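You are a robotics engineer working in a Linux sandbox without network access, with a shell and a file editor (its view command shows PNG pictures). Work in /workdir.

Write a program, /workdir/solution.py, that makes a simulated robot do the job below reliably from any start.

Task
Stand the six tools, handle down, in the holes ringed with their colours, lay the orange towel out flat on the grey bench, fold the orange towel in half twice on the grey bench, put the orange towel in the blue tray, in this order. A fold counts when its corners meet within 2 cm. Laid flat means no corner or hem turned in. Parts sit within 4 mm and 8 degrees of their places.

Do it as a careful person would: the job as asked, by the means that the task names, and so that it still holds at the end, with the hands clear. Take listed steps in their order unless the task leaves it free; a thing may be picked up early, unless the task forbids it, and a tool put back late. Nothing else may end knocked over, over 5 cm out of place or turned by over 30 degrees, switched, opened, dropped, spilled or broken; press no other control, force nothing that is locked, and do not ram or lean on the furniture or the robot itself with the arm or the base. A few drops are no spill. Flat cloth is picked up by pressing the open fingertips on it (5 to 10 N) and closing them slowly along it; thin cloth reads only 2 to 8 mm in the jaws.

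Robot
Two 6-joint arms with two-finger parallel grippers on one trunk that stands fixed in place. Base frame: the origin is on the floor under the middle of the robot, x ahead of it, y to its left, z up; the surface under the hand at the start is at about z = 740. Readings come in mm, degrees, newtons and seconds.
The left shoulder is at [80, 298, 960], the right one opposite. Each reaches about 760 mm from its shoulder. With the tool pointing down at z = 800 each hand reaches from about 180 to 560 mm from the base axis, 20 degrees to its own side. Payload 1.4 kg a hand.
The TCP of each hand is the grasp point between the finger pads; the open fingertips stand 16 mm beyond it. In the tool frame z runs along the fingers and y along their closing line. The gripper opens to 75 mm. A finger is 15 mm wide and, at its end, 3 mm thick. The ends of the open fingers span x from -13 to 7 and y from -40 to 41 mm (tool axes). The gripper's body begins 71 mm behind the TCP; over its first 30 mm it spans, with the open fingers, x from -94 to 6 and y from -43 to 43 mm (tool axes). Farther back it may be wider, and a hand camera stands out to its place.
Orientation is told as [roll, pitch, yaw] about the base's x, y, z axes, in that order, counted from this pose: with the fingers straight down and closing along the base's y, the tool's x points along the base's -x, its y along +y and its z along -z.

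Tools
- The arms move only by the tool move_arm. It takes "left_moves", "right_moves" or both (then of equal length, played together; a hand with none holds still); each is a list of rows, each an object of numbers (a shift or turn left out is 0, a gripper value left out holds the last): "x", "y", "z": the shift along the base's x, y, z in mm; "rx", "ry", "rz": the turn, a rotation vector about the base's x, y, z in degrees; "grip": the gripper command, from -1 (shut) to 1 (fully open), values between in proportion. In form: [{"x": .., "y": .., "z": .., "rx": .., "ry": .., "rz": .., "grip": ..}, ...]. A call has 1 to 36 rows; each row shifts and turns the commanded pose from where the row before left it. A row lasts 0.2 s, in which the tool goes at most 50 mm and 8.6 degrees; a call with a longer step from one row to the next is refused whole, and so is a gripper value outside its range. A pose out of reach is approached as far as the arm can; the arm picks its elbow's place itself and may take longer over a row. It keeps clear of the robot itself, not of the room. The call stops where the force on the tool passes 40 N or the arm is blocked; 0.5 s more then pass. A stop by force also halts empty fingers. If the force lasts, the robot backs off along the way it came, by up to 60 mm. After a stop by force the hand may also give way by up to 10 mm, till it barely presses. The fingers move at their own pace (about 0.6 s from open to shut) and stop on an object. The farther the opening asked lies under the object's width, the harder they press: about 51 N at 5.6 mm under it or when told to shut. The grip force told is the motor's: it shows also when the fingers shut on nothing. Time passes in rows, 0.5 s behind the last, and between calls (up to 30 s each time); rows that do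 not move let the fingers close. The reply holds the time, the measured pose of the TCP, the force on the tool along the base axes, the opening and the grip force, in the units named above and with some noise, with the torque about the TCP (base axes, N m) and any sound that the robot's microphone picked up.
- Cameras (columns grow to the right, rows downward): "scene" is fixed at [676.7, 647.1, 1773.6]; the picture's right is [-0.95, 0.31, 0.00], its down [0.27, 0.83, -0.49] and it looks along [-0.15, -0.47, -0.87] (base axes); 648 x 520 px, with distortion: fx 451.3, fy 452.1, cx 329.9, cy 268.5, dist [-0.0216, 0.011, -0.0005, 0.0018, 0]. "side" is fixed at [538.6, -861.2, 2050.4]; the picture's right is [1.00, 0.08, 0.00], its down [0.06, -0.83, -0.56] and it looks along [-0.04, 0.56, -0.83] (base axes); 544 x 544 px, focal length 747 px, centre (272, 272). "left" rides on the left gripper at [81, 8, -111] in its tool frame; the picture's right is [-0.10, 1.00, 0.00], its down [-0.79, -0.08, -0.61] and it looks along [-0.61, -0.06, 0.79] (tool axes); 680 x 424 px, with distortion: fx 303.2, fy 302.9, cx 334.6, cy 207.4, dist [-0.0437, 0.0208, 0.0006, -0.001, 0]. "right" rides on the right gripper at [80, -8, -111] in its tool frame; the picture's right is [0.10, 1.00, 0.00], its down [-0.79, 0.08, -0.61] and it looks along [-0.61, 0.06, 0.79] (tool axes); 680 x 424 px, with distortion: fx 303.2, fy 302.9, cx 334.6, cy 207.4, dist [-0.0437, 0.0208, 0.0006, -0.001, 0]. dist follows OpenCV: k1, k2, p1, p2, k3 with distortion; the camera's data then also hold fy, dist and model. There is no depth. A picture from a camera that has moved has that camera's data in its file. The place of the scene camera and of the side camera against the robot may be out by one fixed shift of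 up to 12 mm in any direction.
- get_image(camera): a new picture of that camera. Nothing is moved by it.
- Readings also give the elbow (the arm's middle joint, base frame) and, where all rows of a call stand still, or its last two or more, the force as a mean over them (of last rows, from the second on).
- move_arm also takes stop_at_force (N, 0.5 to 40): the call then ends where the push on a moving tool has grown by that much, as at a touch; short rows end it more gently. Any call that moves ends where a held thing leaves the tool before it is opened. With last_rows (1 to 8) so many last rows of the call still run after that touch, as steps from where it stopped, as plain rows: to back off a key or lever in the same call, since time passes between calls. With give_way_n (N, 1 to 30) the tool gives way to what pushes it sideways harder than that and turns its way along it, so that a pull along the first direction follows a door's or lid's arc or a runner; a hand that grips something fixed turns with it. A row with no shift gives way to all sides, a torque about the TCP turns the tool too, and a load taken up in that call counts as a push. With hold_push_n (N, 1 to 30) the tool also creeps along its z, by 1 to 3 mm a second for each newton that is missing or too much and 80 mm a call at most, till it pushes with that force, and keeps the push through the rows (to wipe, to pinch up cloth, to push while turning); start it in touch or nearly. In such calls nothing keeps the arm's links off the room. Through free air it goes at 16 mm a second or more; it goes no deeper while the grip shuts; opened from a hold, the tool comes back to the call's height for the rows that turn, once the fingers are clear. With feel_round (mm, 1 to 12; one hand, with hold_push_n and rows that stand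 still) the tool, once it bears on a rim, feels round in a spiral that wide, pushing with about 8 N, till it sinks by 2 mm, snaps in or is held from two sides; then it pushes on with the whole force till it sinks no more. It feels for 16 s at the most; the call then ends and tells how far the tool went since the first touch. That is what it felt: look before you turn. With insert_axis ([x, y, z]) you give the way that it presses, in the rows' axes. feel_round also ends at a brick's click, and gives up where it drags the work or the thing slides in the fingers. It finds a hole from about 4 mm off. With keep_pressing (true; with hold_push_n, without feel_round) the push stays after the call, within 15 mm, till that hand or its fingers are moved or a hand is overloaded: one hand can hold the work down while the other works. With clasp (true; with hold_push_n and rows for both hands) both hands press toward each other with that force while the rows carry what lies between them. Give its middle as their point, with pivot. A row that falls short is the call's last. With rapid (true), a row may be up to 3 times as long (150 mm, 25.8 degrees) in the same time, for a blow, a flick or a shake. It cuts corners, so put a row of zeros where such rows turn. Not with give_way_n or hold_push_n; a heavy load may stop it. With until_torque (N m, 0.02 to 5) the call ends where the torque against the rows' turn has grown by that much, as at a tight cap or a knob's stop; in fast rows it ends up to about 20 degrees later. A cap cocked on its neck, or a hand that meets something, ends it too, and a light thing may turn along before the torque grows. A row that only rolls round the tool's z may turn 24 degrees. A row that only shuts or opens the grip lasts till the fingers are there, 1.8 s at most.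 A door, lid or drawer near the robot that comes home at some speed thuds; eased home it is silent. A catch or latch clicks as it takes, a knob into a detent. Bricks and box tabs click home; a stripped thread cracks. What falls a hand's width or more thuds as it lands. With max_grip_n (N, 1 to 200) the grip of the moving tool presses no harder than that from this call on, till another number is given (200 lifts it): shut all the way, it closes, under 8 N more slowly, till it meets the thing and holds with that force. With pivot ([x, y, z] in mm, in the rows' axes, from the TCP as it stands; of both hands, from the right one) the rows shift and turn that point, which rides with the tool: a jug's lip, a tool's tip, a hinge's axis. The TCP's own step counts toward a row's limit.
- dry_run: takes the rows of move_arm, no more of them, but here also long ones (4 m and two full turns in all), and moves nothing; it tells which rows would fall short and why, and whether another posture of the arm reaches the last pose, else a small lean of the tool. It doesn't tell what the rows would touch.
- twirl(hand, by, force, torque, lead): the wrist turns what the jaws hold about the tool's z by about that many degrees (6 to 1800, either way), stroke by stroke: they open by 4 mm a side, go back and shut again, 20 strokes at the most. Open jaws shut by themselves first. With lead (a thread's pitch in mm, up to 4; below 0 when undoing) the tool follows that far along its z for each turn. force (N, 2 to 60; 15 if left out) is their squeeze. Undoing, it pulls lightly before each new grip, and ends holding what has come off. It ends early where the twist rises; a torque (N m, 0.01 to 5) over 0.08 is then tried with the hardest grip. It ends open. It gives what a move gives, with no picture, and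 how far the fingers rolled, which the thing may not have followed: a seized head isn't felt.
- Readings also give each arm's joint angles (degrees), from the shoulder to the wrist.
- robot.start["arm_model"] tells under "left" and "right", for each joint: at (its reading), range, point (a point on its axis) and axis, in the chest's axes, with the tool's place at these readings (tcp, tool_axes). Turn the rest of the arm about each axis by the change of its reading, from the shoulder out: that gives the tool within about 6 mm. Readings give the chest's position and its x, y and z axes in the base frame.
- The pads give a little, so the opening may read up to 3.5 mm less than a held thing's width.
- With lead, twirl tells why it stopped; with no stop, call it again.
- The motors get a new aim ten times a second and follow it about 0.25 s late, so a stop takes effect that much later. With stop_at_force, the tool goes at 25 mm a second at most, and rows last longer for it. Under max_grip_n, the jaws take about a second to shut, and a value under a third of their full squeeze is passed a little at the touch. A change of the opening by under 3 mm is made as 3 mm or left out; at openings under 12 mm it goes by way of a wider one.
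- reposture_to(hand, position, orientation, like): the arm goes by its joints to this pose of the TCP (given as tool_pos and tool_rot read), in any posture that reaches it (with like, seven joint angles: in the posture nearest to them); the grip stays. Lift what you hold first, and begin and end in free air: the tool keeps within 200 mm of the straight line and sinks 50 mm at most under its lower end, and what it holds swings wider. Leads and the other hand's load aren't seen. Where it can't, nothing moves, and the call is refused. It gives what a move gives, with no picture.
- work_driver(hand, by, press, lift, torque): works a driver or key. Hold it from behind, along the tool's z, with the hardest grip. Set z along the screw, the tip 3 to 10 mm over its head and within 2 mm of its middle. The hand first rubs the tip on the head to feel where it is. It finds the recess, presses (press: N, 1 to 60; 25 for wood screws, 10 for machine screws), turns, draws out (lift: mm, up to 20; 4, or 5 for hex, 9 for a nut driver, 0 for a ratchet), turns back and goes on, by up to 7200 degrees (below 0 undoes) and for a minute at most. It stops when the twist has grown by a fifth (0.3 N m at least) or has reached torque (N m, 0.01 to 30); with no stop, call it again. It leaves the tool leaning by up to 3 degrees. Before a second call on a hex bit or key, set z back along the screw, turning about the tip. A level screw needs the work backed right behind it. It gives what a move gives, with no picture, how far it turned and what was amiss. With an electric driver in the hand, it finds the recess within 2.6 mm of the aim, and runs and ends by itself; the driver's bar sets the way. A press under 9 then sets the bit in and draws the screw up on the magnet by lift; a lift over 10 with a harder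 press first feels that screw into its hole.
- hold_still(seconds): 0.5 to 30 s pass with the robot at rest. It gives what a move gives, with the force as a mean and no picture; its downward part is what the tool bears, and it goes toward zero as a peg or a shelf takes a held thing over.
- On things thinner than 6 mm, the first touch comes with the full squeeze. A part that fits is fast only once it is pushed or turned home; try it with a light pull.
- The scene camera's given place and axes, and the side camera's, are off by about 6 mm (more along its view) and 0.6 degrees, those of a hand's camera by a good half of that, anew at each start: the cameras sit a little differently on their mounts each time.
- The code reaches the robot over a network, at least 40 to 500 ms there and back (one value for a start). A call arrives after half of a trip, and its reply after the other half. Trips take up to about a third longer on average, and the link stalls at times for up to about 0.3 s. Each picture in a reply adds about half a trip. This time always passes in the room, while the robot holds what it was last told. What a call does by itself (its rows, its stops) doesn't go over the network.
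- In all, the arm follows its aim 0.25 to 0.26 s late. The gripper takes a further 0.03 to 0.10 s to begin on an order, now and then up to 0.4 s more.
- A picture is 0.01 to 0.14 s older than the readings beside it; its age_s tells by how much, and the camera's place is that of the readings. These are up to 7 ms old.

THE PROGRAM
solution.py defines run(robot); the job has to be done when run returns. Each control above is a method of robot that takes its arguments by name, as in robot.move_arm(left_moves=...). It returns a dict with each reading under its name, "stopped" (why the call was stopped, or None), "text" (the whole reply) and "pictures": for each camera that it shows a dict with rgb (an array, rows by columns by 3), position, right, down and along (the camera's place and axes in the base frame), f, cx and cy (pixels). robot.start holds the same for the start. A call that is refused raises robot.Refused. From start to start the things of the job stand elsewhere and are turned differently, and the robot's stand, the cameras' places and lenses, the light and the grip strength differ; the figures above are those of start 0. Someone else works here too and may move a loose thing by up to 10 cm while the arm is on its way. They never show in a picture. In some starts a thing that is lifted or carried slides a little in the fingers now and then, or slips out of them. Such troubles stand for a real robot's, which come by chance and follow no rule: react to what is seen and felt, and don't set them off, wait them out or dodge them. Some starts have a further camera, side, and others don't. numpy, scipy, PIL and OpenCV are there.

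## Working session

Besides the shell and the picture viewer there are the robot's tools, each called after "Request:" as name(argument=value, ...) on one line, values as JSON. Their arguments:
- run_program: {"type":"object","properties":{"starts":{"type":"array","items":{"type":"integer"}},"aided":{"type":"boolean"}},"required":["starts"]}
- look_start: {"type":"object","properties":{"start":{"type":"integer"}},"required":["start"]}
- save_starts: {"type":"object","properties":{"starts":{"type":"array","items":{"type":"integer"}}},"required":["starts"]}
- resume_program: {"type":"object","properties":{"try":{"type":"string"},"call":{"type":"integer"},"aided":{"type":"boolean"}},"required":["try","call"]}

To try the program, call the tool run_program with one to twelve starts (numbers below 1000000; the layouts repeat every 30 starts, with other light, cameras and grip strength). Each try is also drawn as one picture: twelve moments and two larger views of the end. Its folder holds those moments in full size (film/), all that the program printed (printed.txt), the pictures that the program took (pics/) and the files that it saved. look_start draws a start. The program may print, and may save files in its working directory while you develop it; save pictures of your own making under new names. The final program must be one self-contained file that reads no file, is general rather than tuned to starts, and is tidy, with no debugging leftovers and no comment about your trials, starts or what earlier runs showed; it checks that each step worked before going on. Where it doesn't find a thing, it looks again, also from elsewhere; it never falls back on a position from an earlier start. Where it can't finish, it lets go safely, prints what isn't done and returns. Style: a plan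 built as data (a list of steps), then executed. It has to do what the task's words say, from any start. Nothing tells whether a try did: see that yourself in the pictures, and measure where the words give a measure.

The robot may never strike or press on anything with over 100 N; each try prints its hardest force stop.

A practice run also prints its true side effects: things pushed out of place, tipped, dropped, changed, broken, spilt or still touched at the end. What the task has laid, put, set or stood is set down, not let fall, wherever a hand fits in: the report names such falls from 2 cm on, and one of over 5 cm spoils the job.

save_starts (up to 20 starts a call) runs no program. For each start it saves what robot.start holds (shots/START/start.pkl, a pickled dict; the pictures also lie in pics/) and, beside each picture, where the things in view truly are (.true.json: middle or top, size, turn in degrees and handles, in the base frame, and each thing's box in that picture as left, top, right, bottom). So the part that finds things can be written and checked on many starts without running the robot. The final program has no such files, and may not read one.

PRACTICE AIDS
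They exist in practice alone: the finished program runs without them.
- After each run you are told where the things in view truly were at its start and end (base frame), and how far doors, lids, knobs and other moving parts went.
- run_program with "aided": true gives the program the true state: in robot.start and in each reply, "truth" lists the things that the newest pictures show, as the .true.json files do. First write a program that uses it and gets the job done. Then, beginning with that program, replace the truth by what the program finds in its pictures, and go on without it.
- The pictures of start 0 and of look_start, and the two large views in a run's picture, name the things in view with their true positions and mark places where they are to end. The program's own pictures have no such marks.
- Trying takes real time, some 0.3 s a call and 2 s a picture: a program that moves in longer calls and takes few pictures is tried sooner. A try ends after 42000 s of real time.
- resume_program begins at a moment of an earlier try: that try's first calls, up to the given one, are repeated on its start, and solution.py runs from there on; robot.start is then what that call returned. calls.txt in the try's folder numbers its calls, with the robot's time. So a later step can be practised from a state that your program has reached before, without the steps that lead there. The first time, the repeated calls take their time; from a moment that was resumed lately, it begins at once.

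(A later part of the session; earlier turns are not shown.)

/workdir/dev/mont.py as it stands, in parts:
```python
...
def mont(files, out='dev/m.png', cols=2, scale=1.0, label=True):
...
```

```bash
cd /workdir/dev; cat src/68_finding.py; sed -n 1,30p src/10_geometry.py; cat y5.py
```

```text
# ---------------------------------------------------------------- finding the towel and the tray

TOWEL_LENGTH, TOWEL_WIDTH, LAYER = 408.0, 298.0, 6.0
WHOLE_BENCH, MID_BENCH = ((130, -640), (900, 480)), ((190, -420), (820, 330))
Tip = namedtuple('Tip', 'point inward flaw')
ROUNDED, SHAPELESS = 0.8, 1.0  # the flaws of a mere end of the outline, and of a place within it
BALL = np.vstack([box_corners(-np.ones(3), np.ones(3)) * 0.66, 1.15 * np.eye(3), -1.15 * np.eye(3)])


def disc(radius):
    return cv2.getStructuringElement(cv2.MORPH_ELLIPSE, (2 * int(radius) + 1,) * 2)


def grown(mask, radius):
    return cv2.dilate(mask.astype(np.uint8), disc(radius)) > 0


def largest_patch(mask):
    count, labels, stats, _ = cv2.connectedComponentsWithStats(mask.astype(np.uint8))
    return labels == 1 + stats[1:, cv2.CC_STAT_AREA].argmax() if count > 1 else mask


def over_area(view, low, high):
    """The pixels whose rays come down on this part of the bench."""
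    height, width = view.free.shape
    ground = view.on_level(4.0 * np.stack(np.meshgrid(np.arange(width // 4), np.arange(height // 4)), -1) + 2, BENCH)[..., :2]
    inside = ((ground > low) & (ground < high)).all(-1)
    return (cv2.resize(inside.astype(np.uint8), (width, height), interpolation=cv2.INTER_NEAREST) > 0) & (view.free > 0)


def patches_like(core, amount, least, floor, alike, area):
    """The patches that reach into the area and have the least share of the core's amount of colour, against what lies around the core."""
    if core.sum() < 120:
        return np.zeros_like(core)
    full, around = np.median(amount[core]), max(np.percentile(amount[grown(core, 20) & ~grown(core, 4)], 35), floor)
    mask = (amount > around + least * (full - around)) & alike
    mask = cv2.morphologyEx(cv2.morphologyEx(mask.astype(np.uint8), cv2.MORPH_OPEN, disc(1)), cv2.MORPH_CLOSE, disc(2))
    count, labels = cv2.connectedComponents(mask)
    strong = np.bincount(labels[area & (amount > 0.7 * full)], minlength=count)
    return (strong[labels] > 25 + 0.03 * np.bincount(labels.ravel())[labels]) & (mask > 0)


def mark_things(view, bounds):
    """Notes in the view which pixels show the towel, which must reach into the bounds, and which the tray."""
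    red, green, blue = cv2.GaussianBlur(view.rgb.astype(np.float32), (0, 0), 0.7).transpose(2, 0, 1)
    warmth, redness = (red - blue) / (red + green + blue + 15), (red - green) / (red - blue + 1e-3)
    area = over_area(view, *bounds)
    core = largest_patch(~grown(~(area & (warmth > 0.27) & (red > 45) & (abs(redness - 0.66) < 0.13)), 2))
    shade = np.median(redness[core]) if core.any() else 0
    view.towel = patches_like(core, warmth, 0.36, -0.03, (redness > shade - 0.11) & (redness < shade + 0.32), area)
    area = over_area(view, WHOLE_BENCH[0], (900, 100))
    core = largest_patch(area & (warmth < -0.13) & (abs(redness - 0.45) < 0.25))
    view.tray = patches_like(core, -warmth, 0.28, -0.08, abs(redness - 0.45) < 0.5, area)


def look(scene, name, bounds=MID_BENCH):
    """A view with the towel and the tray marked in it, and all but the tray that may stand before them hidden."""
    view = scene.rig.look(name)
    beside_fingers = view.free > 0
    middle, half = np.array(PLATFORM)
    parts = [box_corners((-60, y, 793), (middle[0] + half[0] + 6, y + 110, 868)) for y in range(-440, 440, 110)]
    for arm in scene.rig.arms.values():
        centres, radii = body_of(arm.side, arm.pose, arm.width)
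        balls = [centre + (radius + 8) * BALL for centre, radius in zip([arm_base(arm.side), *centres[:9]], [50, *radii[:9]])]
        parts += [np.vstack(pair) for pair in zip(balls, balls[1:])]
        if arm.name != name:
            hand = gripper_parts(arm.width) + [box_corners((-30, -10, -190), (90, 10, -125))]
            parts += [(arm.pose[0] + part[:, None] @ arm.pose[1].T + 7 * BALL).reshape(-1, 3) for part in hand]
    view.hide(parts)
    mark_things(view, bounds)
    view.hide([scene.stand.to_base(box_corners((STAND_X - 15, -100, 0), (STAND_X + 15, 100, STAND_TOP + TOOL_LENGTH - HOLE_DEPTH + 5)))])
    board = view.covered_by([scene.board.to_base(box_corners((-175, -115, 0), (175, 115, BOARD_TOP + 2))),
                             scene.board.to_base(box_corners((-174, -85, 0), (100, 85, 42))),
                             scene.stand.to_base(box_corners((STAND_X - 32, -109, 0), (STAND_X + 32, 109, STAND_TOP + 3)))])
    view.free[board & ~view.covered_by([scene.board.to_base(board_outline(5))])] = 0
    # the fingers and the board shine orange beside the towel, so only a wide patch on the board counts
    radius = min(22 * view.focal[0] / length(view.pose[0] - scene.board.pose[0]), 30)
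    wide = cv2.morphologyEx(view.towel.astype(np.uint8), cv2.MORPH_OPEN, disc(radius))
    view.towel &= beside_fingers & (~board | (wide > 0))
    return view


def overview(scene, arms):
    """Views from the fixed cameras, and from these hands raised at their own sides."""
    middle = at_height(scene.workplace + [190, 0], BENCH)
    goals = {}
    for arm in arms:
        R = hand_axes(-62 * arm.side, 3)
        goals[arm] = middle - 500 * R @ unit([-0.54, 0, 0.84]) - R @ arm.mount()[0], R
    travel(scene, goals, dict.fromkeys(arms, FULL_OPENING), rest=4)
    return [look(scene, name) for name in [arm.name for arm in arms] + list(scene.rig.fixed)]


def rim_of(view, mask, other):
    """Pixel places on the mask's outline where nothing else stands before it."""
    contours = cv2.findContours(mask.astype(np.uint8), cv2.RETR_EXTERNAL, cv2.CHAIN_APPROX_NONE)[0]
    uv = np.vstack([np.zeros((0, 2), int)] + [contour[::2, 0] for contour in contours])
    clear = cv2.erode(((view.free > 0) & ~other).astype(np.uint8), disc(3), borderValue=0)
    return uv[clear[uv[:, 1], uv[:, 0]] > 0] + 0.5


def rectangle(middle, yaw, half):
    """Corners, counter-clockwise from the one that is near and left at yaw 0."""
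    return middle[:2] + np.array([[-1, 1], [-1, -1], [1, -1], [1, 1]]) * half @ rz(yaw)[:2, :2].T


def frame_yaw(corners):
    """The heading of a rectangle's sides, within a quarter turn of the base's x."""
    return wrap(heading(corners[2] + corners[3] - corners[0] - corners[1]), 180)


def sizes_of(corners):
    """The lengths of the near, right, far and left side."""
    return length(np.roll(corners, -1, 0) - corners)


def outside_sides(corners, points):
    """How far each point lies outside each side of a convex outline."""
    sides = unit(np.roll(corners, -1, 0) - corners)
    normals = sides[:, ::-1] * [1, -1]
    return points[..., :2] @ normals.T - (corners * normals).sum(1)


def fit_slab(rims, corners, heights, firmness):
    """Fits the four corners of a slab that lies on the bench to its rims, given as pairs of a view and pixel places.

    heights gives its height at each side, and firmness how well it keeps its shape.
    Also tells what length of each side was seen, and how much of the rims near it agrees."""
    grounds = [np.vstack([view.on_level(uv, BENCH + z)[:, :2] for view, uv in rims if len(uv)] + [np.zeros((0, 2))]) for z in (1, 31)]
    first = corners - corners.mean(0)

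    def misses(corners):
        low, high = (outside_sides(corners, ground) for ground in grounds)
        return np.minimum(low, low + (high - low) * (np.array(heights) - 1) / 30)

    def misfit(x, near, scale, guess):
        corners = x[3:].reshape(4, 2) + x[:2] + first @ rz(x[2])[:2, :2].T
        miss = misses(corners)[near].max(1) / scale
        return np.concatenate([np.sign(miss) * np.sqrt(np.log1p(miss ** 2)), (x[:3] - guess) / [25, 25, 8], x[3:] * firmness])

    x = np.concatenate([corners.mean(0), np.zeros(9)])
    guess = x[:3].copy()
    for scale in (10, 4, 2):
        near = abs(misses(corners).max(1)) < 4 * scale
        x = least_squares(misfit, x, args=(near, scale, guess), max_nfev=20).x
        corners = x[3:].reshape(4, 2) + x[:2] + first @ rz(x[2])[:2, :2].T
    miss = misses(corners)
    agree = abs(miss.max(1)) < 6
    seen = [8.0 * len(np.unique(grounds[0][agree & (miss.argmax(1) == k)] @ unit(corners[(k + 1) % 4] - corners[k]) // 8)) for k in range(4)]
    return corners, np.array(seen), agree.sum() / max((abs(miss.max(1)) < 45).sum(), 1)


def creases_in(view):
    """The pixels of the towel at which its shading changes sharply: at ridges, and at hems that lie on it."""
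    inner = cv2.erode((view.towel & (view.free > 0)).astype(np.uint8), disc(3), borderValue=0).astype(np.float32)
    level = np.log(view.rgb.astype(np.float32).sum(2) + 10)
    fine, coarse = (cv2.GaussianBlur(level * inner, (0, 0), s) / (cv2.GaussianBlur(inner, (0, 0), s) + 1e-6) for s in (1.5, 4.5))
    return abs(fine - coarse) * inner > 0.06


class Footprint:
    """Where on a level the views show a thing, and where they show that there is none of it.

    Unknown things may stand before the fixed cameras, so these count only where no hand sees the bench."""

    def __init__(self, views, masks, z):
        self.plan = plan = Plan(*WHOLE_BENCH, 2.0)
        shown, self.bare, self.creased, settled = np.zeros((4, *plan.shape), bool)
        for view, mask in sorted(zip(views, masks), key=lambda pair: pair[0].name not in SIDES):
            here = plan.lay(view, mask.astype(np.float32), z) > 0.5
            clear = plan.lay(view, view.free * ~grown(view.towel & ~mask, 2), z) > 0.99
            shown |= here
            if view.name in SIDES:
                self.creased |= plan.lay(view, creases_in(view).astype(np.float32), z) > 0.5
                self.bare |= clear & ~here
                settled |= clear
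            else:
                self.bare |= clear & ~here & ~settled
        covered = shown & ~self.bare
        self.covered = covered & largest_patch(grown(cv2.erode(covered.astype(np.uint8), disc(3)), 11))
        self.cells = plan.xy[self.covered]
        self.area = len(self.cells) * plan.cell ** 2

    def creased_within(self, corners):
        """The creased area inside an outline."""
        return (outside_sides(corners, self.plan.xy[self.creased]).max(1) < 0).sum() * self.plan.cell ** 2

    def lack_at(self, corners):
        """How far each corner lies out on the bare bench."""
        return cdist(corners, self.plan.xy[~self.bare]).min(1)

    def end_toward(self, outward, near=None, pull=0.0):
        """The middle of the outline's end in a heading, as a tip; near restricts it to the surroundings of a point, to which pull draws it."""
        cells = self.cells if near is None else self.cells[length(self.cells - near[:2]) < 130]
        if len(cells) < 100:
            raise Failure('the towel is not in view')
        out = cells @ along(outward)[:2] - (pull * length(cells - near[:2]) if pull else 0)
        middle = cells[out > out.max() - 14].mean(0)
        point = cells[(length(cells - middle) - 0.9 * out).argmin()]
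        return Tip(at_height(point, BENCH), heading(cells[length(cells - point) < 40].mean(0) - point), ROUNDED)

    def tip_near(self, point, within):
        return min((tip for tip in self.tips() if length(tip.point - point) < within), key=lambda tip: length(tip.point - point), default=None)

    def box(self):
        """The least rectangle about the thing, or None."""
        if len(self.cells) < 1000:
            return None
        middle, size, yaw = cv2.minAreaRect(self.cells.astype(np.float32))
        return rectangle(np.array(middle), wrap(yaw, 90), np.array(size if abs(wrap(yaw, 180)) < 45 else size[::-1]) / 2)

    def is_packet(self):
        """Whether it is the towel, folded up."""
        box = self.box()
        return box is not None and 0.84 * sizes_of(box)[:2].prod() < self.area < 0.62 * TOWEL_LENGTH * TOWEL_WIDTH

    def tips(self):
        """The outline's tips, each as its place, the heading into the cloth, and how unlike a free square corner it is."""
        plan, rim = self.plan, self.covered & grown(self.bare, 1)
        filled = self.covered + 0.5 * (~self.covered & ~self.bare)
        near, far = (cv2.filter2D(filled, -1, disc(r / plan.cell) / disc(r / plan.cell).sum()) for r in (20, 46))
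        share = np.where(rim, near + far, 9) / 2
        found = []
        while share.min() < 0.41 and len(found) < 8:
            cell = np.unravel_index(share.argmin(), share.shape)
            away = plan.xy - plan.xy[cell]
            distance = length(away)
            share[distance < 36] = 9
            tip = self.covered & (distance < 44)
            flaw = abs(near[cell] - 0.27) + abs(far[cell] - 0.26) + 0.4 * self.creased[tip].mean()
            if tip.sum() > 0.09 * (distance < 44).sum():
                found.append(Tip(at_height(plan.xy[cell], BENCH), heading(away[tip].mean(0)), flaw))
        return found


def towel_footprint(views, z=BENCH + 4):
    return Footprint(views, [view.towel for view in views], z)


def fit_towel(views, corners, heights, firmness=0.1):
    return fit_slab([(view, rim_of(view, view.towel, view.tray)) for view in views if view.name in SIDES], corners, heights, firmness)


def fit_tray(scene, views):
    """Takes the tray's place from the views if they show it; tells whether they do.

    Unless it stands about as it did, two opposite walls have to tell its length from its width."""
    rims = [(view, rim_of(view, view.tray, view.towel)) for view in views]
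    guesses = [(scene.tray.pose[0], scene.tray.yaw)] if scene.tray else []
    box = Footprint(views, [view.tray for view in views], BENCH + TRAY_TOP / 2).box()
    if box is not None:
        guesses += [(box.mean(0), heading(box[3] - box[0]) + quarter) for quarter in (0, 90)]
    for middle, yaw in guesses:
        corners, seen, share = fit_slab(rims, rectangle(middle, yaw, TRAY_HALF), [TRAY_TOP] * 4, 0.6)
        LOG('   tray', ''.join(view.name[0] for view in views), corners.mean(0), heading(corners[3] - corners[0]), seen, share)
        tray = Tray((*corners.mean(0), frame_yaw(corners)))
        sure = np.minimum(seen[:2], seen[2:]).max() > 20 or scene.tray and tray.is_near(scene.tray, 130, 35)
        if sure and share > 0.65 and seen[::2].sum() > 70 and seen[1::2].sum() > 70:
            scene.tray = tray
            return True
    return False
import re
import time
from collections import namedtuple
from functools import lru_cache, partial

import cv2
import numpy as np
from scipy.ndimage import gaussian_filter1d
from scipy.optimize import least_squares, linear_sum_assignment
from scipy.spatial.distance import cdist
from scipy.spatial.transform import Rotation

# Lengths are in mm and angles in degrees.

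BENCH = 740.0
TIME_LIMIT, WALL_TIME_LIMIT = 5400.0, 30000.0  # s on the robot's clock and on the computer's, after which the towel is left as it is
UP = np.array([0.0, 0.0, 1.0])


class Failure(Exception):
    """A step could not be done."""


TROUBLES = Failure, ValueError, cv2.error  # the fits raise the last two where pictures give them too little to go on


# ---------------------------------------------------------------- geometry

def unit(v):
    v = np.asarray(v, float)cat: y5.py: No such file or directory
```

```bash
cd /workdir; for s in 21 22 23 24 25 26 28 374 377; do echo "== $s"; grep -v "tool in its hole" runs/091_start$s/printed.txt | cut -c1-110; done | head -330
```

```text
== 21
  672 s  Done: lay the towel flat.
  728 s  The corners on the left of the first fold are 4 mm apart.
  739 s  The corners on the right of the first fold are 15 mm apart.
  739 s  Done: fold the towel in half.
  742 s  The upper corner lies 13 mm back and 6 mm ahead.
  768 s  The upper corner lies 15 mm back and 5 mm ahead.
  795 s  The upper corner lies 17 mm back and 4 mm ahead.
  822 s  The upper corner lies 19 mm back and 4 mm ahead.
  828 s  Done: allow for the thickness of the second fold.
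  864 s  Done: turn the towel lengthwise.
  922 s  The corners of the second fold are 18 mm apart.
  922 s  Not yet done: fold the towel in half again.
 1024 s  Taking the towel up again: the right hand cannot get at the towel.
 1382 s  Taking the towel up again: the left hand cannot get at the towel.
 1575 s  Taking the towel up again: the right hand cannot get at the towel.
 1858 s  Taking the towel up again: the towel is not in the right hand.
 2155 s  Done: lay the towel flat.
 2207 s  The corners on the left of the first fold are 4 mm apart.
 2219 s  The corners on the right of the first fold are 13 mm apart.
 2219 s  Done: fold the towel in half.
 2222 s  The upper corner lies 15 mm back and 4 mm ahead.
 2246 s  The upper corner lies 19 mm back and 3 mm ahead.
 2252 s  Done: allow for the thickness of the second fold.
 2286 s  Not yet done: turn the towel lengthwise.
 2310 s  Done: turn the towel lengthwise.
 2368 s  The corners of the second fold are 17 mm apart.
 2368 s  Done: fold the towel in half again.
 2431 s  The corners in the tray are 14 mm apart.
 2431 s  Done: put the towel in the tray.
 2459 s  Done: put the tray back.
 2465 s  Done: see that all tools stand.
All done.
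== 22
  699 s  Done: lay the towel flat.
  756 s  The corners on the left of the first fold are 4 mm apart.
  764 s  The corners on the right of the first fold are 12 mm apart.
  764 s  Done: fold the towel in half.
  767 s  The upper corner lies 15 mm back and 2 mm ahead.
  794 s  The upper corner lies 16 mm back and -1 mm ahead.
  820 s  The upper corner lies 20 mm back and -0 mm ahead.
  827 s  Done: allow for the thickness of the second fold.
  864 s  Done: turn the towel lengthwise.
  925 s  The corners of the second fold are 21 mm apart.
  925 s  Not yet done: fold the towel in half again.
 1043 s  Taking the towel up again: the right hand cannot get at the towel.
 1296 s  Done: lay the towel flat.
 1350 s  The corners on the left of the first fold are 13 mm apart.
 1358 s  The corners on the right of the first fold are 19 mm apart.
 1382 s  The corners on the right of the first fold are 26 mm apart.
 1406 s  The corners on the right of the first fold are 20 mm apart.
 1406 s  Not yet done: fold the towel in half.
 1773 s  Done: lay the towel flat.
 1824 s  The corners on the left of the first fold are 4 mm apart.
 1832 s  The corners on the right of the first fold are 13 mm apart.
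 1832 s  Done: fold the towel in half.
 1835 s  The upper corner lies 12 mm back and 7 mm ahead.
 1867 s  The upper corner lies 12 mm back and 6 mm ahead.
 1890 s  The upper corner lies 19 mm back and 6 mm ahead.
 1896 s  Done: allow for the thickness of the second fold.
 1930 s  Done: turn the towel lengthwise.
 1987 s  The corners of the second fold are 16 mm apart.
 1987 s  Done: fold the towel in half again.
 2048 s  The corners in the tray are 16 mm apart.
 2048 s  Done: put the towel in the tray.
 2076 s  Done: put the tray back.
 2082 s  Done: see that all tools stand.
All done.
== 23
  572 s  Done: lay the towel flat.
  622 s  The corners on the left of the first fold are 2 mm apart.
  630 s  The corners on the right of the first fold are 20 mm apart.
  652 s  The corners on the right of the first fold are 9 mm apart.
  652 s  Done: fold the towel in half.
  655 s  The upper corner lies 12 mm back and -2 mm ahead.
  678 s  The upper corner lies 23 mm back and 11 mm ahead.
  705 s  The upper corner lies 15 mm back and 0 mm ahead.
  731 s  The upper corner lies 18 mm back and 9 mm ahead.
  737 s  Done: allow for the thickness of the second fold.
  771 s  Done: turn the towel lengthwise.
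  827 s  The corners of the second fold cannot be made out.
  827 s  Not yet done: fold the towel in half again.
  971 s  Taking the towel up again: the towel is not in the left hand.
 1218 s  Taking the towel up again: the towel does not hang out.
 1309 s  Taking the towel up again: the towel is not in the left hand.
 1616 s  Not yet done: lay the towel flat.
 1645 s  Done: lay the towel flat.
 1694 s  The corners on the left of the first fold are 19 mm apart.
 1694 s  Not yet done: fold the towel in half.
 1877 s  Done: lay the towel flat.
 1927 s  The corners on the left of the first fold are 2 mm apart.
 1938 s  The corners on the right of the first fold cannot be made out.
 1938 s  Not yet done: fold the towel in half.
 1984 s  Taking the towel up again: the towel is not in the left hand.
 2393 s  Done: lay the towel flat.
 2445 s  The corners on the left of the first fold are 3 mm apart.
 2456 s  The corners on the right of the first fold are 32 mm apart.
 2456 s  Not yet done: fold the towel in half.
 2512 s  Taking the towel up again: the towel is not in the left hand.
 3092 s  Done: lay the towel flat.
 3139 s  The corners on the left of the first fold are 27 mm apart.
 3139 s  Not yet done: fold the towel in half.
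 3288 s  Done: lay the towel flat.
 3340 s  The corners on the left of the first fold are 21 mm apart.
 3340 s  Not yet done: fold the towel in half.
 3649 s  Taking the towel up again: the towel does not hang out.
 3972 s  Done: lay the towel flat.
 4023 s  The corners on the left of the first fold are 23 mm apart.
 4031 s  The corners on the right of the first fold are 19 mm apart.
 4031 s  Done: fold the towel in half.
 4034 s  The upper corner lies 21 mm back and 3 mm ahead.
 4039 s  Done: allow for the thickness of the second fold.
 4074 s  Done: turn the towel lengthwise.
 4126 s  The corners of the second fold are 21 mm apart.
 4126 s  Done: fold the towel in half again.
 4185 s  The corners in the tray are 24 mm apart.
 4185 s  Done: put the towel in the tray.
 4213 s  Done: put the tray back.
 4218 s  Done: see that all tools stand.
Not done: make the corners on the left of the first fold meet; make the corners of the second fold meet; make 
== 24
  704 s  Not yet done: lay the towel flat.
  718 s  Done: lay the towel flat.
  775 s  The corners on the left of the first fold are 6 mm apart.
  784 s  The corners on the right of the first fold are 5 mm apart.
  784 s  Done: fold the towel in half.
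  787 s  The upper corner lies 5 mm back and -7 mm ahead.
  811 s  The corners on the right of the first fold cannot be made out.
  811 s  Could not allow for the thickness of the second fold: its corner does not lie smooth.
  818 s  Not yet done: allow for the thickness of the second fold.
  827 s  The corners on the left of the first fold are 6 mm apart.
  835 s  The corners on the right of the first fold cannot be made out.
 1106 s  Done: lay the towel flat.
 1162 s  The corners on the left of the first fold are 15 mm apart.
 1170 s  The corners on the right of the first fold are 17 mm apart.
 1195 s  The corners on the right of the first fold are 18 mm apart.
 1220 s  The corners on the right of the first fold are 16 mm apart.
 1220 s  Done: fold the towel in half.
 1224 s  The upper corner lies 18 mm back and -1 mm ahead.
 1251 s  The upper corner lies 23 mm back and -2 mm ahead.
 1258 s  Done: allow for the thickness of the second fold.
 1294 s  Done: turn the towel lengthwise.
 1354 s  The corners of the second fold are 15 mm apart.
 1354 s  Done: fold the towel in half again.
 1417 s  The corners in the tray are 22 mm apart.
 1417 s  Not yet done: put the towel in the tray.
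 1477 s  Taking the towel up again: the left hand cannot get at the towel.
 1690 s  Taking the towel up again: the towel is not in the right hand.
 1896 s  Taking the towel up again: the towel is not in the right hand.
 2322 s  Done: lay the towel flat.
 2380 s  The corners on the left of the first fold are 10 mm apart.
 2388 s  The corners on the right of the first fold are 17 mm apart.
 2388 s  Done: fold the towel in half.
 2391 s  The upper corner lies 14 mm back and -12 mm ahead.
 2419 s  The upper corner lies 22 mm back and -19 mm ahead.
 2445 s  The upper corner lies 33 mm back and 11 mm ahead.
 2470 s  The corners on the right of the first fold cannot be made out.
 2470 s  Could not allow for the thickness of the second fold: its corner does not lie smooth.
 2476 s  Not yet done: allow for the thickness of the second fold.
 2588 s  Taking the towel up again: the towel is not in the left hand.
 2774 s  Taking the towel up again: the right hand cannot get at the towel.
 3485 s  Not yet done: lay the towel flat.
 3497 s  Done: lay the towel flat.
 3557 s  The corners on the left of the first fold are 6 mm apart.
 3566 s  The corners on the right of the first fold are 12 mm apart.
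 3566 s  Done: fold the towel in half.
 3569 s  The upper corner lies 11 mm back and -9 mm ahead.
 3593 s  The upper corner lies 11 mm back and -9 mm ahead.
 3631 s  The upper corner lies 33 mm back and 14 mm ahead.
 3655 s  The upper corner lies 33 mm back and 15 mm ahead.
 3662 s  Done: allow for the thickness of the second fold.
 3698 s  Done: turn the towel lengthwise.
 3739 s  The right arm keeps its command: it found no way there; nothing moved.
 3748 s  Not yet done: fold the towel in half again.
 4338 s  Done: lay the towel flat.
 4397 s  The corners on the left of the first fold are 2 mm apart.
 4405 s  The corners on the right of the first fold are 3 mm apart.
 4405 s  Done: fold the towel in half.
 4408 s  The upper corner lies 7 mm back and 0 mm ahead.
 4439 s  The upper corner lies 10 mm back and 3 mm ahead.
 4469 s  The upper corner lies 9 mm back and 0 mm ahead.
 4499 s  The upper corner lies 9 mm back and 3 mm ahead.
 4506 s  Done: allow for the thickness of the second fold.
 4543 s  Done: turn the towel lengthwise.
 4605 s  The corners of the second fold are 32 mm apart.
 4605 s  Done: fold the towel in half again.
 4673 s  The corners in the tray are 30 mm apart.
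 4673 s  Done: put the towel in the tray.
 4730 s  Done: put the tray back.
 4737 s  Done: see that all tools stand.
Not done: make the corners of the second fold meet; make the corners in the tray meet.
== 25
  704 s  Done: lay the towel flat.
  765 s  The corners on the left of the first fold are 1 mm apart.
  773 s  The corners on the right of the first fold are 12 mm apart.
  773 s  Done: fold the towel in half.
  777 s  The upper corner lies 5 mm back and -12 mm ahead.
  803 s  The upper corner lies 36 mm back and 4 mm ahead.
  826 s  The upper corner lies 14 mm back and -5 mm ahead.
  850 s  The upper corner lies 30 mm back and -2 mm ahead.
  857 s  Done: allow for the thickness of the second fold.
  895 s  Done: turn the towel lengthwise.
  958 s  The corners of the second fold are 18 mm apart.
  993 s  The corners of the second fold are 13 mm apart.
  993 s  Done: fold the towel in half again.
 1058 s  The corners in the tray are 12 mm apart.
 1058 s  Done: put the towel in the tray.
 1088 s  Done: put the tray back.
 1095 s  Done: see that all tools stand.
All done.
== 26
  637 s  Done: lay the towel flat.
  699 s  The corners on the left of the first fold are 3 mm apart.
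  707 s  The corners on the right of the first fold are 12 mm apart.
  707 s  Done: fold the towel in half.
  710 s  The upper corner lies 6 mm back and -10 mm ahead.
  736 s  The upper corner lies 27 mm back and 1 mm ahead.
  742 s  Done: allow for the thickness of the second fold.
  780 s  Done: turn the towel lengthwise.
  846 s  The corners of the second fold are 16 mm apart.
  846 s  Done: fold the towel in half again.
  915 s  The corners in the tray are 18 mm apart.
  915 s  Not yet done: put the towel in the tray.
 1326 s  Done: lay the towel flat.
 1384 s  The corners on the left of the first fold are 2 mm apart.
 1393 s  The corners on the right of the first fold are 8 mm apart.
 1393 s  Done: fold the towel in half.
 1396 s  The upper corner lies 10 mm back and -5 mm ahead.
 1424 s  The upper corner lies 15 mm back and -4 mm ahead.
 1448 s  The upper corner lies 15 mm back and 2 mm ahead.
 1478 s  The upper corner lies 14 mm back and 2 mm ahead.
 1484 s  Done: allow for the thickness of the second fold.
 1522 s  Done: turn the towel lengthwise.
 1583 s  The corners of the second fold are 22 mm apart.
 1615 s  The corners of the second fold are 11 mm apart.
 1615 s  Done: fold the towel in half again.
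 1682 s  The corners in the tray are 19 mm apart.
 1682 s  Not yet done: put the towel in the tray.
 2050 s  Done: lay the towel flat.
 2107 s  The corners on the left of the first fold are 12 mm apart.
 2116 s  The corners on the right of the first fold are 14 mm apart.
 2116 s  Done: fold the towel in half.
 2120 s  The upper corner lies 15 mm back and -5 mm ahead.
 2148 s  The upper corner lies 25 mm back and -2 mm ahead.
 2154 s  Done: allow for the thickness of the second fold.
 2190 s  Done: turn the towel lengthwise.
 2255 s  The corners of the second fold are 25 mm apart.
 2287 s  The corners of the second fold are 25 mm apart.
 2287 s  Not yet done: fold the towel in half again.
 2497 s  Taking the towel up again: the left hand cannot get at the towel.
 2618 s  Taking the towel up again: the left hand cannot get at the towel.
 2865 s  Done: lay the towel flat.
 2923 s  The corners on the left of the first fold are 2 mm apart.
 2932 s  The corners on the right of the first fold are 9 mm apart.
 2932 s  Done: fold the towel in half.
 2935 s  The upper corner lies 12 mm back and 1 mm ahead.
 2964 s  The upper corner lies 19 mm back and -1 mm ahead.
 2970 s  Done: allow for the thickness of the second fold.
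 3008 s  Not yet done: turn the towel lengthwise.
 3037 s  Done: turn the towel lengthwise.
 3096 s  The corners of the second fold are 31 mm apart.
 3096 s  Not yet done: fold the towel in half again.
 3410 s  Done: lay the towel flat.
 3467 s  The corners on the left of the first fold are 2 mm apart.
 3475 s  The corners on the right of the first fold are 12 mm apart.
 3475 s  Done: fold the towel in half.
 3479 s  The upper corner lies 15 mm back and 4 mm ahead.
 3505 s  The upper corner lies 20 mm back and -1 mm ahead.
 3512 s  Done: allow for the thickness of the second fold.
 3549 s  Not yet done: turn the towel lengthwise.
 3759 s  Done: lay the towel flat.
 3818 s  The corners on the left of the first fold are 1 mm apart.
 3827 s  The corners on the right of the first fold are 17 mm apart.
 3827 s  Done: fold the towel in half.
 3830 s  The upper corner lies 16 mm back and 2 mm ahead.
 3859 s  The upper corner lies 17 mm back and 3 mm ahead.
 3889 s  The upper corner lies 15 mm back and 4 mm ahead.
 3916 s  The upper corner lies 16 mm back and 5 mm ahead.
 3922 s  Done: allow for the thickness of the second fold.
 3962 s  Not yet done: turn the towel lengthwise.
 3993 s  Done: turn the towel lengthwise.
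 4053 s  The corners of the second fold are 35 mm apart.
 4088 s  The corners of the second fold are 10 mm apart.
 4088 s  Done: fold the towel in half again.
 4157 s  The corners in the tray are 10 mm apart.
 4157 s  Done: put the towel in the tray.
 4162 s  Done: put the tray back.
 4170 s  Done: see that all tools stand.
All done.
== 28
  828 s  Done: lay the towel flat.
  887 s  The corners on the left of the first fold are 3 mm apart.
  895 s  The corners on the right of the first fold are 9 mm apart.
  895 s  Done: fold the towel in half.
  899 s  The upper corner lies 12 mm back and -1 mm ahead.
  928 s  The upper corner lies 20 mm back and -1 mm ahead.
  935 s  Done: allow for the thickness of the second fold.
  974 s  Done: turn the towel lengthwise.
 1035 s  The corners of the second fold are 17 mm apart.
 1065 s  The corners of the second fold are 15 mm apart.
 1065 s  Done: fold the towel in half again.
 1130 s  The corners in the tray are 15 mm apart.
 1130 s  Done: put the towel in the tray.
 1160 s  Done: put the tray back.
 1168 s  Done: see that all tools stand.
All done.
== 374
  589 s  Done: lay the towel flat.
  641 s  The corners on the left of the first fold are -0 mm apart.
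  649 s  The corners on the right of the first fold are 13 mm apart.
  649 s  Done: fold the towel in half.
  652 s  The upper corner lies 15 mm back and 2 mm ahead.
  696 s  The upper corner lies 16 mm back and -2 mm ahead.
  722 s  The upper corner lies 19 mm back and 2 mm ahead.
  728 s  Done: allow for the thickness of the second fold.
  763 s  Done: turn the towel lengthwise.
  821 s  The corners of the second fold are 17 mm apart.
  852 s  The corners of the second fold are 18 mm apart.
  885 s  The corners of the second fold are 16 mm apart.
  885 s  Done: fold the towel in half again.
  954 s  The corners in the tray are 15 mm apart.
  954 s  Done: put the towel in the tray.
  986 s  Done: put the tray back.
  993 s  Done: see that all tools stand.
All done.
== 377
  652 s  Done: lay the towel flat.
  710 s  The corners on the left of the first fold are 7 mm apart.
  722 s  The corners on the right of the first fold are 9 mm apart.
  722 s  Done: fold the towel in half.
```

```bash
cd /workdir; ls dev/*.py | tr '\n' ' '; cat dev/mont.py; cat dev/src/72_tray.py; ls runs/091_start29/pics/*.png | wc -l; ls runs/091_start29/pics/*scene.png | xargs -n1 basename | tr '\n' ' ' | cut -c1-3000
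```

```text
dev/a1.py dev/a2.py dev/a3.py dev/a4.py dev/a5.py dev/a6.py dev/a7.py dev/a8.py dev/a9.py dev/b1.py dev/b2.py dev/b3.py dev/b4.py dev/b5.py dev/b6.py dev/b7.py dev/b8.py dev/c1.py dev/c2.py dev/c3.py dev/c4.py dev/c5.py dev/chain.py dev/chain2.py dev/chain3.py dev/chain4.py dev/chain5.py dev/chain6.py dev/chain7.py dev/crop.py dev/d1.py dev/d2.py dev/devlib.py dev/e1.py dev/ed.py dev/env.py dev/f1.py dev/f2.py dev/final.py dev/final_091.py dev/fp.py dev/full.py dev/g1.py dev/g4.py dev/h.py dev/h1.py dev/h2.py dev/k1.py dev/k2.py dev/kin0.py dev/lay.py dev/layouts.py dev/mont.py dev/p1.py dev/p2.py dev/p3.py dev/p4.py dev/p5.py dev/pick.py dev/q.py dev/r1.py dev/r2.py dev/r20.py dev/s.py dev/s2.py dev/s3.py dev/show.py dev/t1.py dev/t10.py dev/t11.py dev/t12.py dev/t13.py dev/t14.py dev/t2.py dev/t3.py dev/t4.py dev/t5.py dev/t6.py dev/t7.py dev/t8.py dev/t9.py dev/top.py dev/u1.py dev/u2.py dev/u3.py dev/u4.py dev/u5.py dev/v.py dev/vis0.py dev/w1.py dev/w2.py dev/w3.py dev/w4.py dev/z.py dev/z2.py dev/z3.py import sys, cv2, numpy as np
def mont(files, out='dev/m.png', cols=2, scale=1.0, label=True):
    ims = []
    for f in files:
        im = cv2.imread(f) if isinstance(f, str) else f
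        im = cv2.resize(im, None, fx=scale, fy=scale, interpolation=cv2.INTER_CUBIC if scale > 1 else cv2.INTER_AREA)
        if label and isinstance(f, str):
            cv2.putText(im, f.split('/')[-1][:-4], (4, 16), 0, 0.5, (0, 255, 255), 1)
        ims.append(im)
    H = max(i.shape[0] for i in ims); W = max(i.shape[1] for i in ims)
    rows = (len(ims) + cols - 1) // cols
    o = np.zeros((rows * H, cols * W, 3), np.uint8)
    for k, i in enumerate(ims):
        o[k // cols * H:k // cols * H + i.shape[0], k % cols * W:k % cols * W + i.shape[1]] = i
    cv2.imwrite(out, o)
if __name__ == '__main__':
    mont(sys.argv[3:], cols=int(sys.argv[1]), scale=float(sys.argv[2]))


# ---------------------------------------------------------------- making room between the board and the tray

WALL_OPENING = 40.0
NEAREST_TRAY = 400.0  # nearer to the robot, the hand has no room to lay the towel into it


def find_tray(scene, views):
    """Finds the tray in the views or, failing that, from several places of the right hand."""
    for xy in ((450, -320), (330, -300), (560, -330), (450, -150), (450, -480), None):
        if fit_tray(scene, views):
            return scene.book_tray()
        views = [look(scene, 'right')] if xy and look_at(scene.rig, scene.rig.right, at_height(xy, BENCH), 430) else []
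    raise Failure('the tray is not in view')


def wall_grip(scene, goal, towel):
    """The hand's pose, in the tray's frame, that takes a wall clear of the towel and can take it to the goal."""
    tray, arm, options = scene.tray, scene.rig.right, []
    for normal, (out, half) in zip((0, 90, 180, 270), (TRAY_HALF, TRAY_HALF[::-1]) * 2):
        for s in np.arange(-120, 121, 20):
            point = (out - TRAY_WALL / 2) * along(normal) + s * along(normal + 90)
            near_towel = (length(towel.cells - tray.to_base(point)[:2]) < 45).any()
            cost = 0.15 * abs(s) + 15 * (normal % 180 == 0) + 100 * near_towel
            options += [(cost + 0.6 * abs(lean), tips_at(point + 13 * UP, hand_axes(normal + yaw, lean)))
                        for yaw in (-90, 90) for lean in (0, 10, 20, 30, -10) if abs(s) < half - 25]
    for _, grip in sorted(options, key=lambda option: option[0]):
        poses = [raised(chain(frame, grip), lift) for frame in (tray.pose, goal) for lift in (0, 70)]
        if all(arm.slack(pose) > SLACK_WANTED for pose in poses) and all(scene.room(arm, pose, WALL_OPENING, but=tray) > 12 for pose in poses):
            return grip
    raise Failure('the hand cannot get at the tray')


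def shift_tray(scene, goal, towel):
    """Slides the tray by its wall to the goal."""
    rig, arm, before = scene.rig, scene.rig.right, scene.tray
    change = np.append(goal.place[:2] - before.place[:2], wrap(goal.yaw - before.yaw, 180))
    grip = wall_grip(scene, Tray(before.place + change).pose, towel)
    travel(scene, {arm: raised(scene.tray.placed(grip), 70)}, {arm: WALL_OPENING}, rest=4)
    view = look(scene, 'right')
    DUMP('wall', [view])
    seen = fit_tray(scene, [view]) or fit_tray(scene, [view] + [look(scene, name) for name in rig.fixed])
    if not seen or length(scene.tray.pose[0] - before.pose[0]) > 40 or abs(scene.tray.yaw - before.yaw) > 10:
        raise Failure('the tray has moved')
    tray, goal, scene.tray_touched = scene.tray, Tray(scene.tray.place + change), True
    rig.move({arm: [raised(tray.placed(grip), 30)]}, speed=90, rest=2)
    rig.settle({arm: raised(tray.placed(grip), 30)}, 2.5, tries=2)
    rig.move({arm: [tray.placed(grip)]}, speed=50, rest=2)
    rig.grip([arm], [26, 13, 0], rest=2)
    LOG('  wall', arm.width, grip[0], goal.place, arm.force)
    if arm.width < 9:
        held = chain(undo(arm.pose), tray.pose)
        rig.move({arm: [raised(chain(goal.pose, undo(held)), 2)]}, speed=60, rest=3)
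        middle, axes = chain(arm.pose, held)
        scene.tray = Tray((*middle[:2], heading(axes[:, 0])))
    let_go(scene, {arm: [2 * UP, 70 * UP]}, 30)


def plan_workplace(scene):
    """Chooses where the towel is to lie; returns the tray as it has to stand for that."""
    board, home = scene.board.to_base(board_outline()), scene.tray_home
    stand = scene.stand.to_base(box_corners((STAND_X - 27, -110, 0), (STAND_X + 27, 110, 0)))
    left, right = min(board[:, 1].min(), stand[:, 1].min()), home.corners[:, 1].max()
    half = TOWEL_WIDTH / 2
    y = min(left - half - 28, max(right + half + 62, 0))
    scene.workplace = np.array([np.clip(min(board[:, 0].min(), home.corners[:, 0].min()) + 8, 245, 272), y])
    LOG('workplace', scene.workplace, left, right, 'moved', scene.tray_moved, TRUTH('blue tray') and (TRUTH('blue tray')['centre'], TRUTH('blue tray')['yaw']))
    x = max(home.place[0], NEAREST_TRAY)
    if right < y - half - 48:
        return Tray((x, *home.place[1:]))
    return Tray((x, min(y - half - 62 - TRAY_HALF[1], home.place[1]), 0))


def make_room(scene):
    """Sees to it that the towel has room to lie flat; returns fresh views of the bench."""
    rig = scene.rig
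    for tries in range(5):
        views = overview(scene, [rig.left, rig.right])
        DUMP('over', views)
        find_tray(scene, views[1:3])
        goal = plan_workplace(scene)
        if scene.tray.corners[:, 1].max() < scene.workplace[1] - TOWEL_WIDTH / 2 - 42 and (tries or scene.tray.is_near(goal, 32, 15)):
            return views
        try:
            shift_tray(scene, goal, towel_footprint(views))
        except Failure as failure:
            rig.say('Looking anew for the tray: %s' % failure)
            LOG('TROUBLE', failure)
    raise Failure('the tray leaves no room for the towel')


def return_tray(scene):
    """Puts the tray back if it had to make much room, or was dragged."""
    rig = scene.rig
    for _ in range(5):
        views = overview(scene, [rig.right])
        find_tray(scene, views[:2])
        LOG('  home', scene.tray_moved)
        if scene.tray.is_near(scene.tray_home, 22, 12):
            return
        try:
            shift_tray(scene, scene.tray_home, towel_footprint(views, BENCH + 15))
        except Failure as failure:
            rig.say('Looking anew for the tray: %s' % failure)
            LOG('TROUBLE', failure)
    raise Failure('the tray is not back in its place')
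675
000_scene.png 002_scene.png 1000_scene.png 1011_scene.png 1037_scene.png 1064_scene.png 1090_scene.png 1117_scene.png 1141_scene.png 1159_scene.png 1177_scene.png 1184_scene.png 1206_scene.png 1232_scene.png 1244_scene.png 1255_scene.png 1267_scene.png 1278_scene.png 1305_scene.png 1317_scene.png 1328_scene.png 1342_scene.png 1353_scene.png 1382_scene.png 1410_scene.png 1434_scene.png 1460_scene.png 1486_scene.png 1503_scene.png 1521_scene.png 1544_scene.png 1568_scene.png 1596_scene.png 1607_scene.png 1618_scene.png 1629_scene.png 1640_scene.png 1666_scene.png 1677_scene.png 1687_scene.png 1699_scene.png 1710_scene.png 1736_scene.png 1762_scene.png 1789_scene.png 1800_scene.png 1811_scene.png 1823_scene.png 1836_scene.png 1864_scene.png 1887_scene.png 1906_scene.png 1929_scene.png 1956_scene.png 1967_scene.png 1978_scene.png 1991_scene.png 2002_scene.png 2029_scene.png 2041_scene.png 2052_scene.png 2063_scene.png 2074_scene.png 2101_scene.png 2127_scene.png 2152_scene.png 2163_scene.png 2174_scene.png 2185_scene.png 2196_scene.png 2222_scene.png 2233_scene.png 2246_scene.png 2258_scene.png 2269_scene.png 2298_scene.png 2316_scene.png 2334_scene.png 2356_scene.png 2383_scene.png 2395_scene.png 2407_scene.png 2422_scene.png 2433_scene.png 2459_scene.png 2487_scene.png 2513_scene.png 2517_scene.png 2531_scene.png 263_scene.png 278_scene.png 298_scene.png 317_scene.png 342_scene.png 360_scene.png 378_scene.png 399_scene.png 428_scene.png 439_scene.png 450_scene.png 461_scene.png 471_scene.png 497_scene.png 522_scene.png 534_scene.png 545_scene.png 559_scene.png 570_scene.png 599_scene.png 627_scene.png 652_scene.png 680_scene.png 698_scene.png 725_scene.png 742_scene.png 761_scene.png 789_scene.png 796_scene.png 809_scene.png 829_scene.png 845_scene.png 866_scene.png 894_scene.png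 905_scene.png 916_scene.png 928_scene.png 939_scene.png 966_scene.png 977_scene.png 988_scene.png 
```

```bash
cd /workdir/dev; cat > y5.py <<'E'
import sys, glob, os, cv2
from mont import mont
run, i, j = sys.argv[1], int(sys.argv[2]), int(sys.argv[3])
cam = sys.argv[4] if len(sys.argv) > 4 else 'scene'
fs = sorted(glob.glob('/workdir/runs/%s/pics/*_%s.png' % (run, cam)), key=lambda f: int(os.path.basename(f).split('_')[0]))
fs = [f for f in fs if i <= int(os.path.basename(f).split('_')[0]) <= j]
ims = []
for f in fs[:30]:
    im = cv2.imread(f)
    if cam == 'scene' and len(sys.argv) <= 5: im = im[110:370, 170:520].copy()
    elif cam != 'scene': im = cv2.resize(im, None, fx=.5, fy=.5, interpolation=cv2.INTER_AREA)
    cv2.putText(im, os.path.basename(f)[:-4], (4, 16), 0, 0.5, (0, 255, 255), 1); ims.append(im)
mont(ims, out='m.png', cols=5)
E
python3 y5.py 091_start29 263 845
```

```text
(no output)
```

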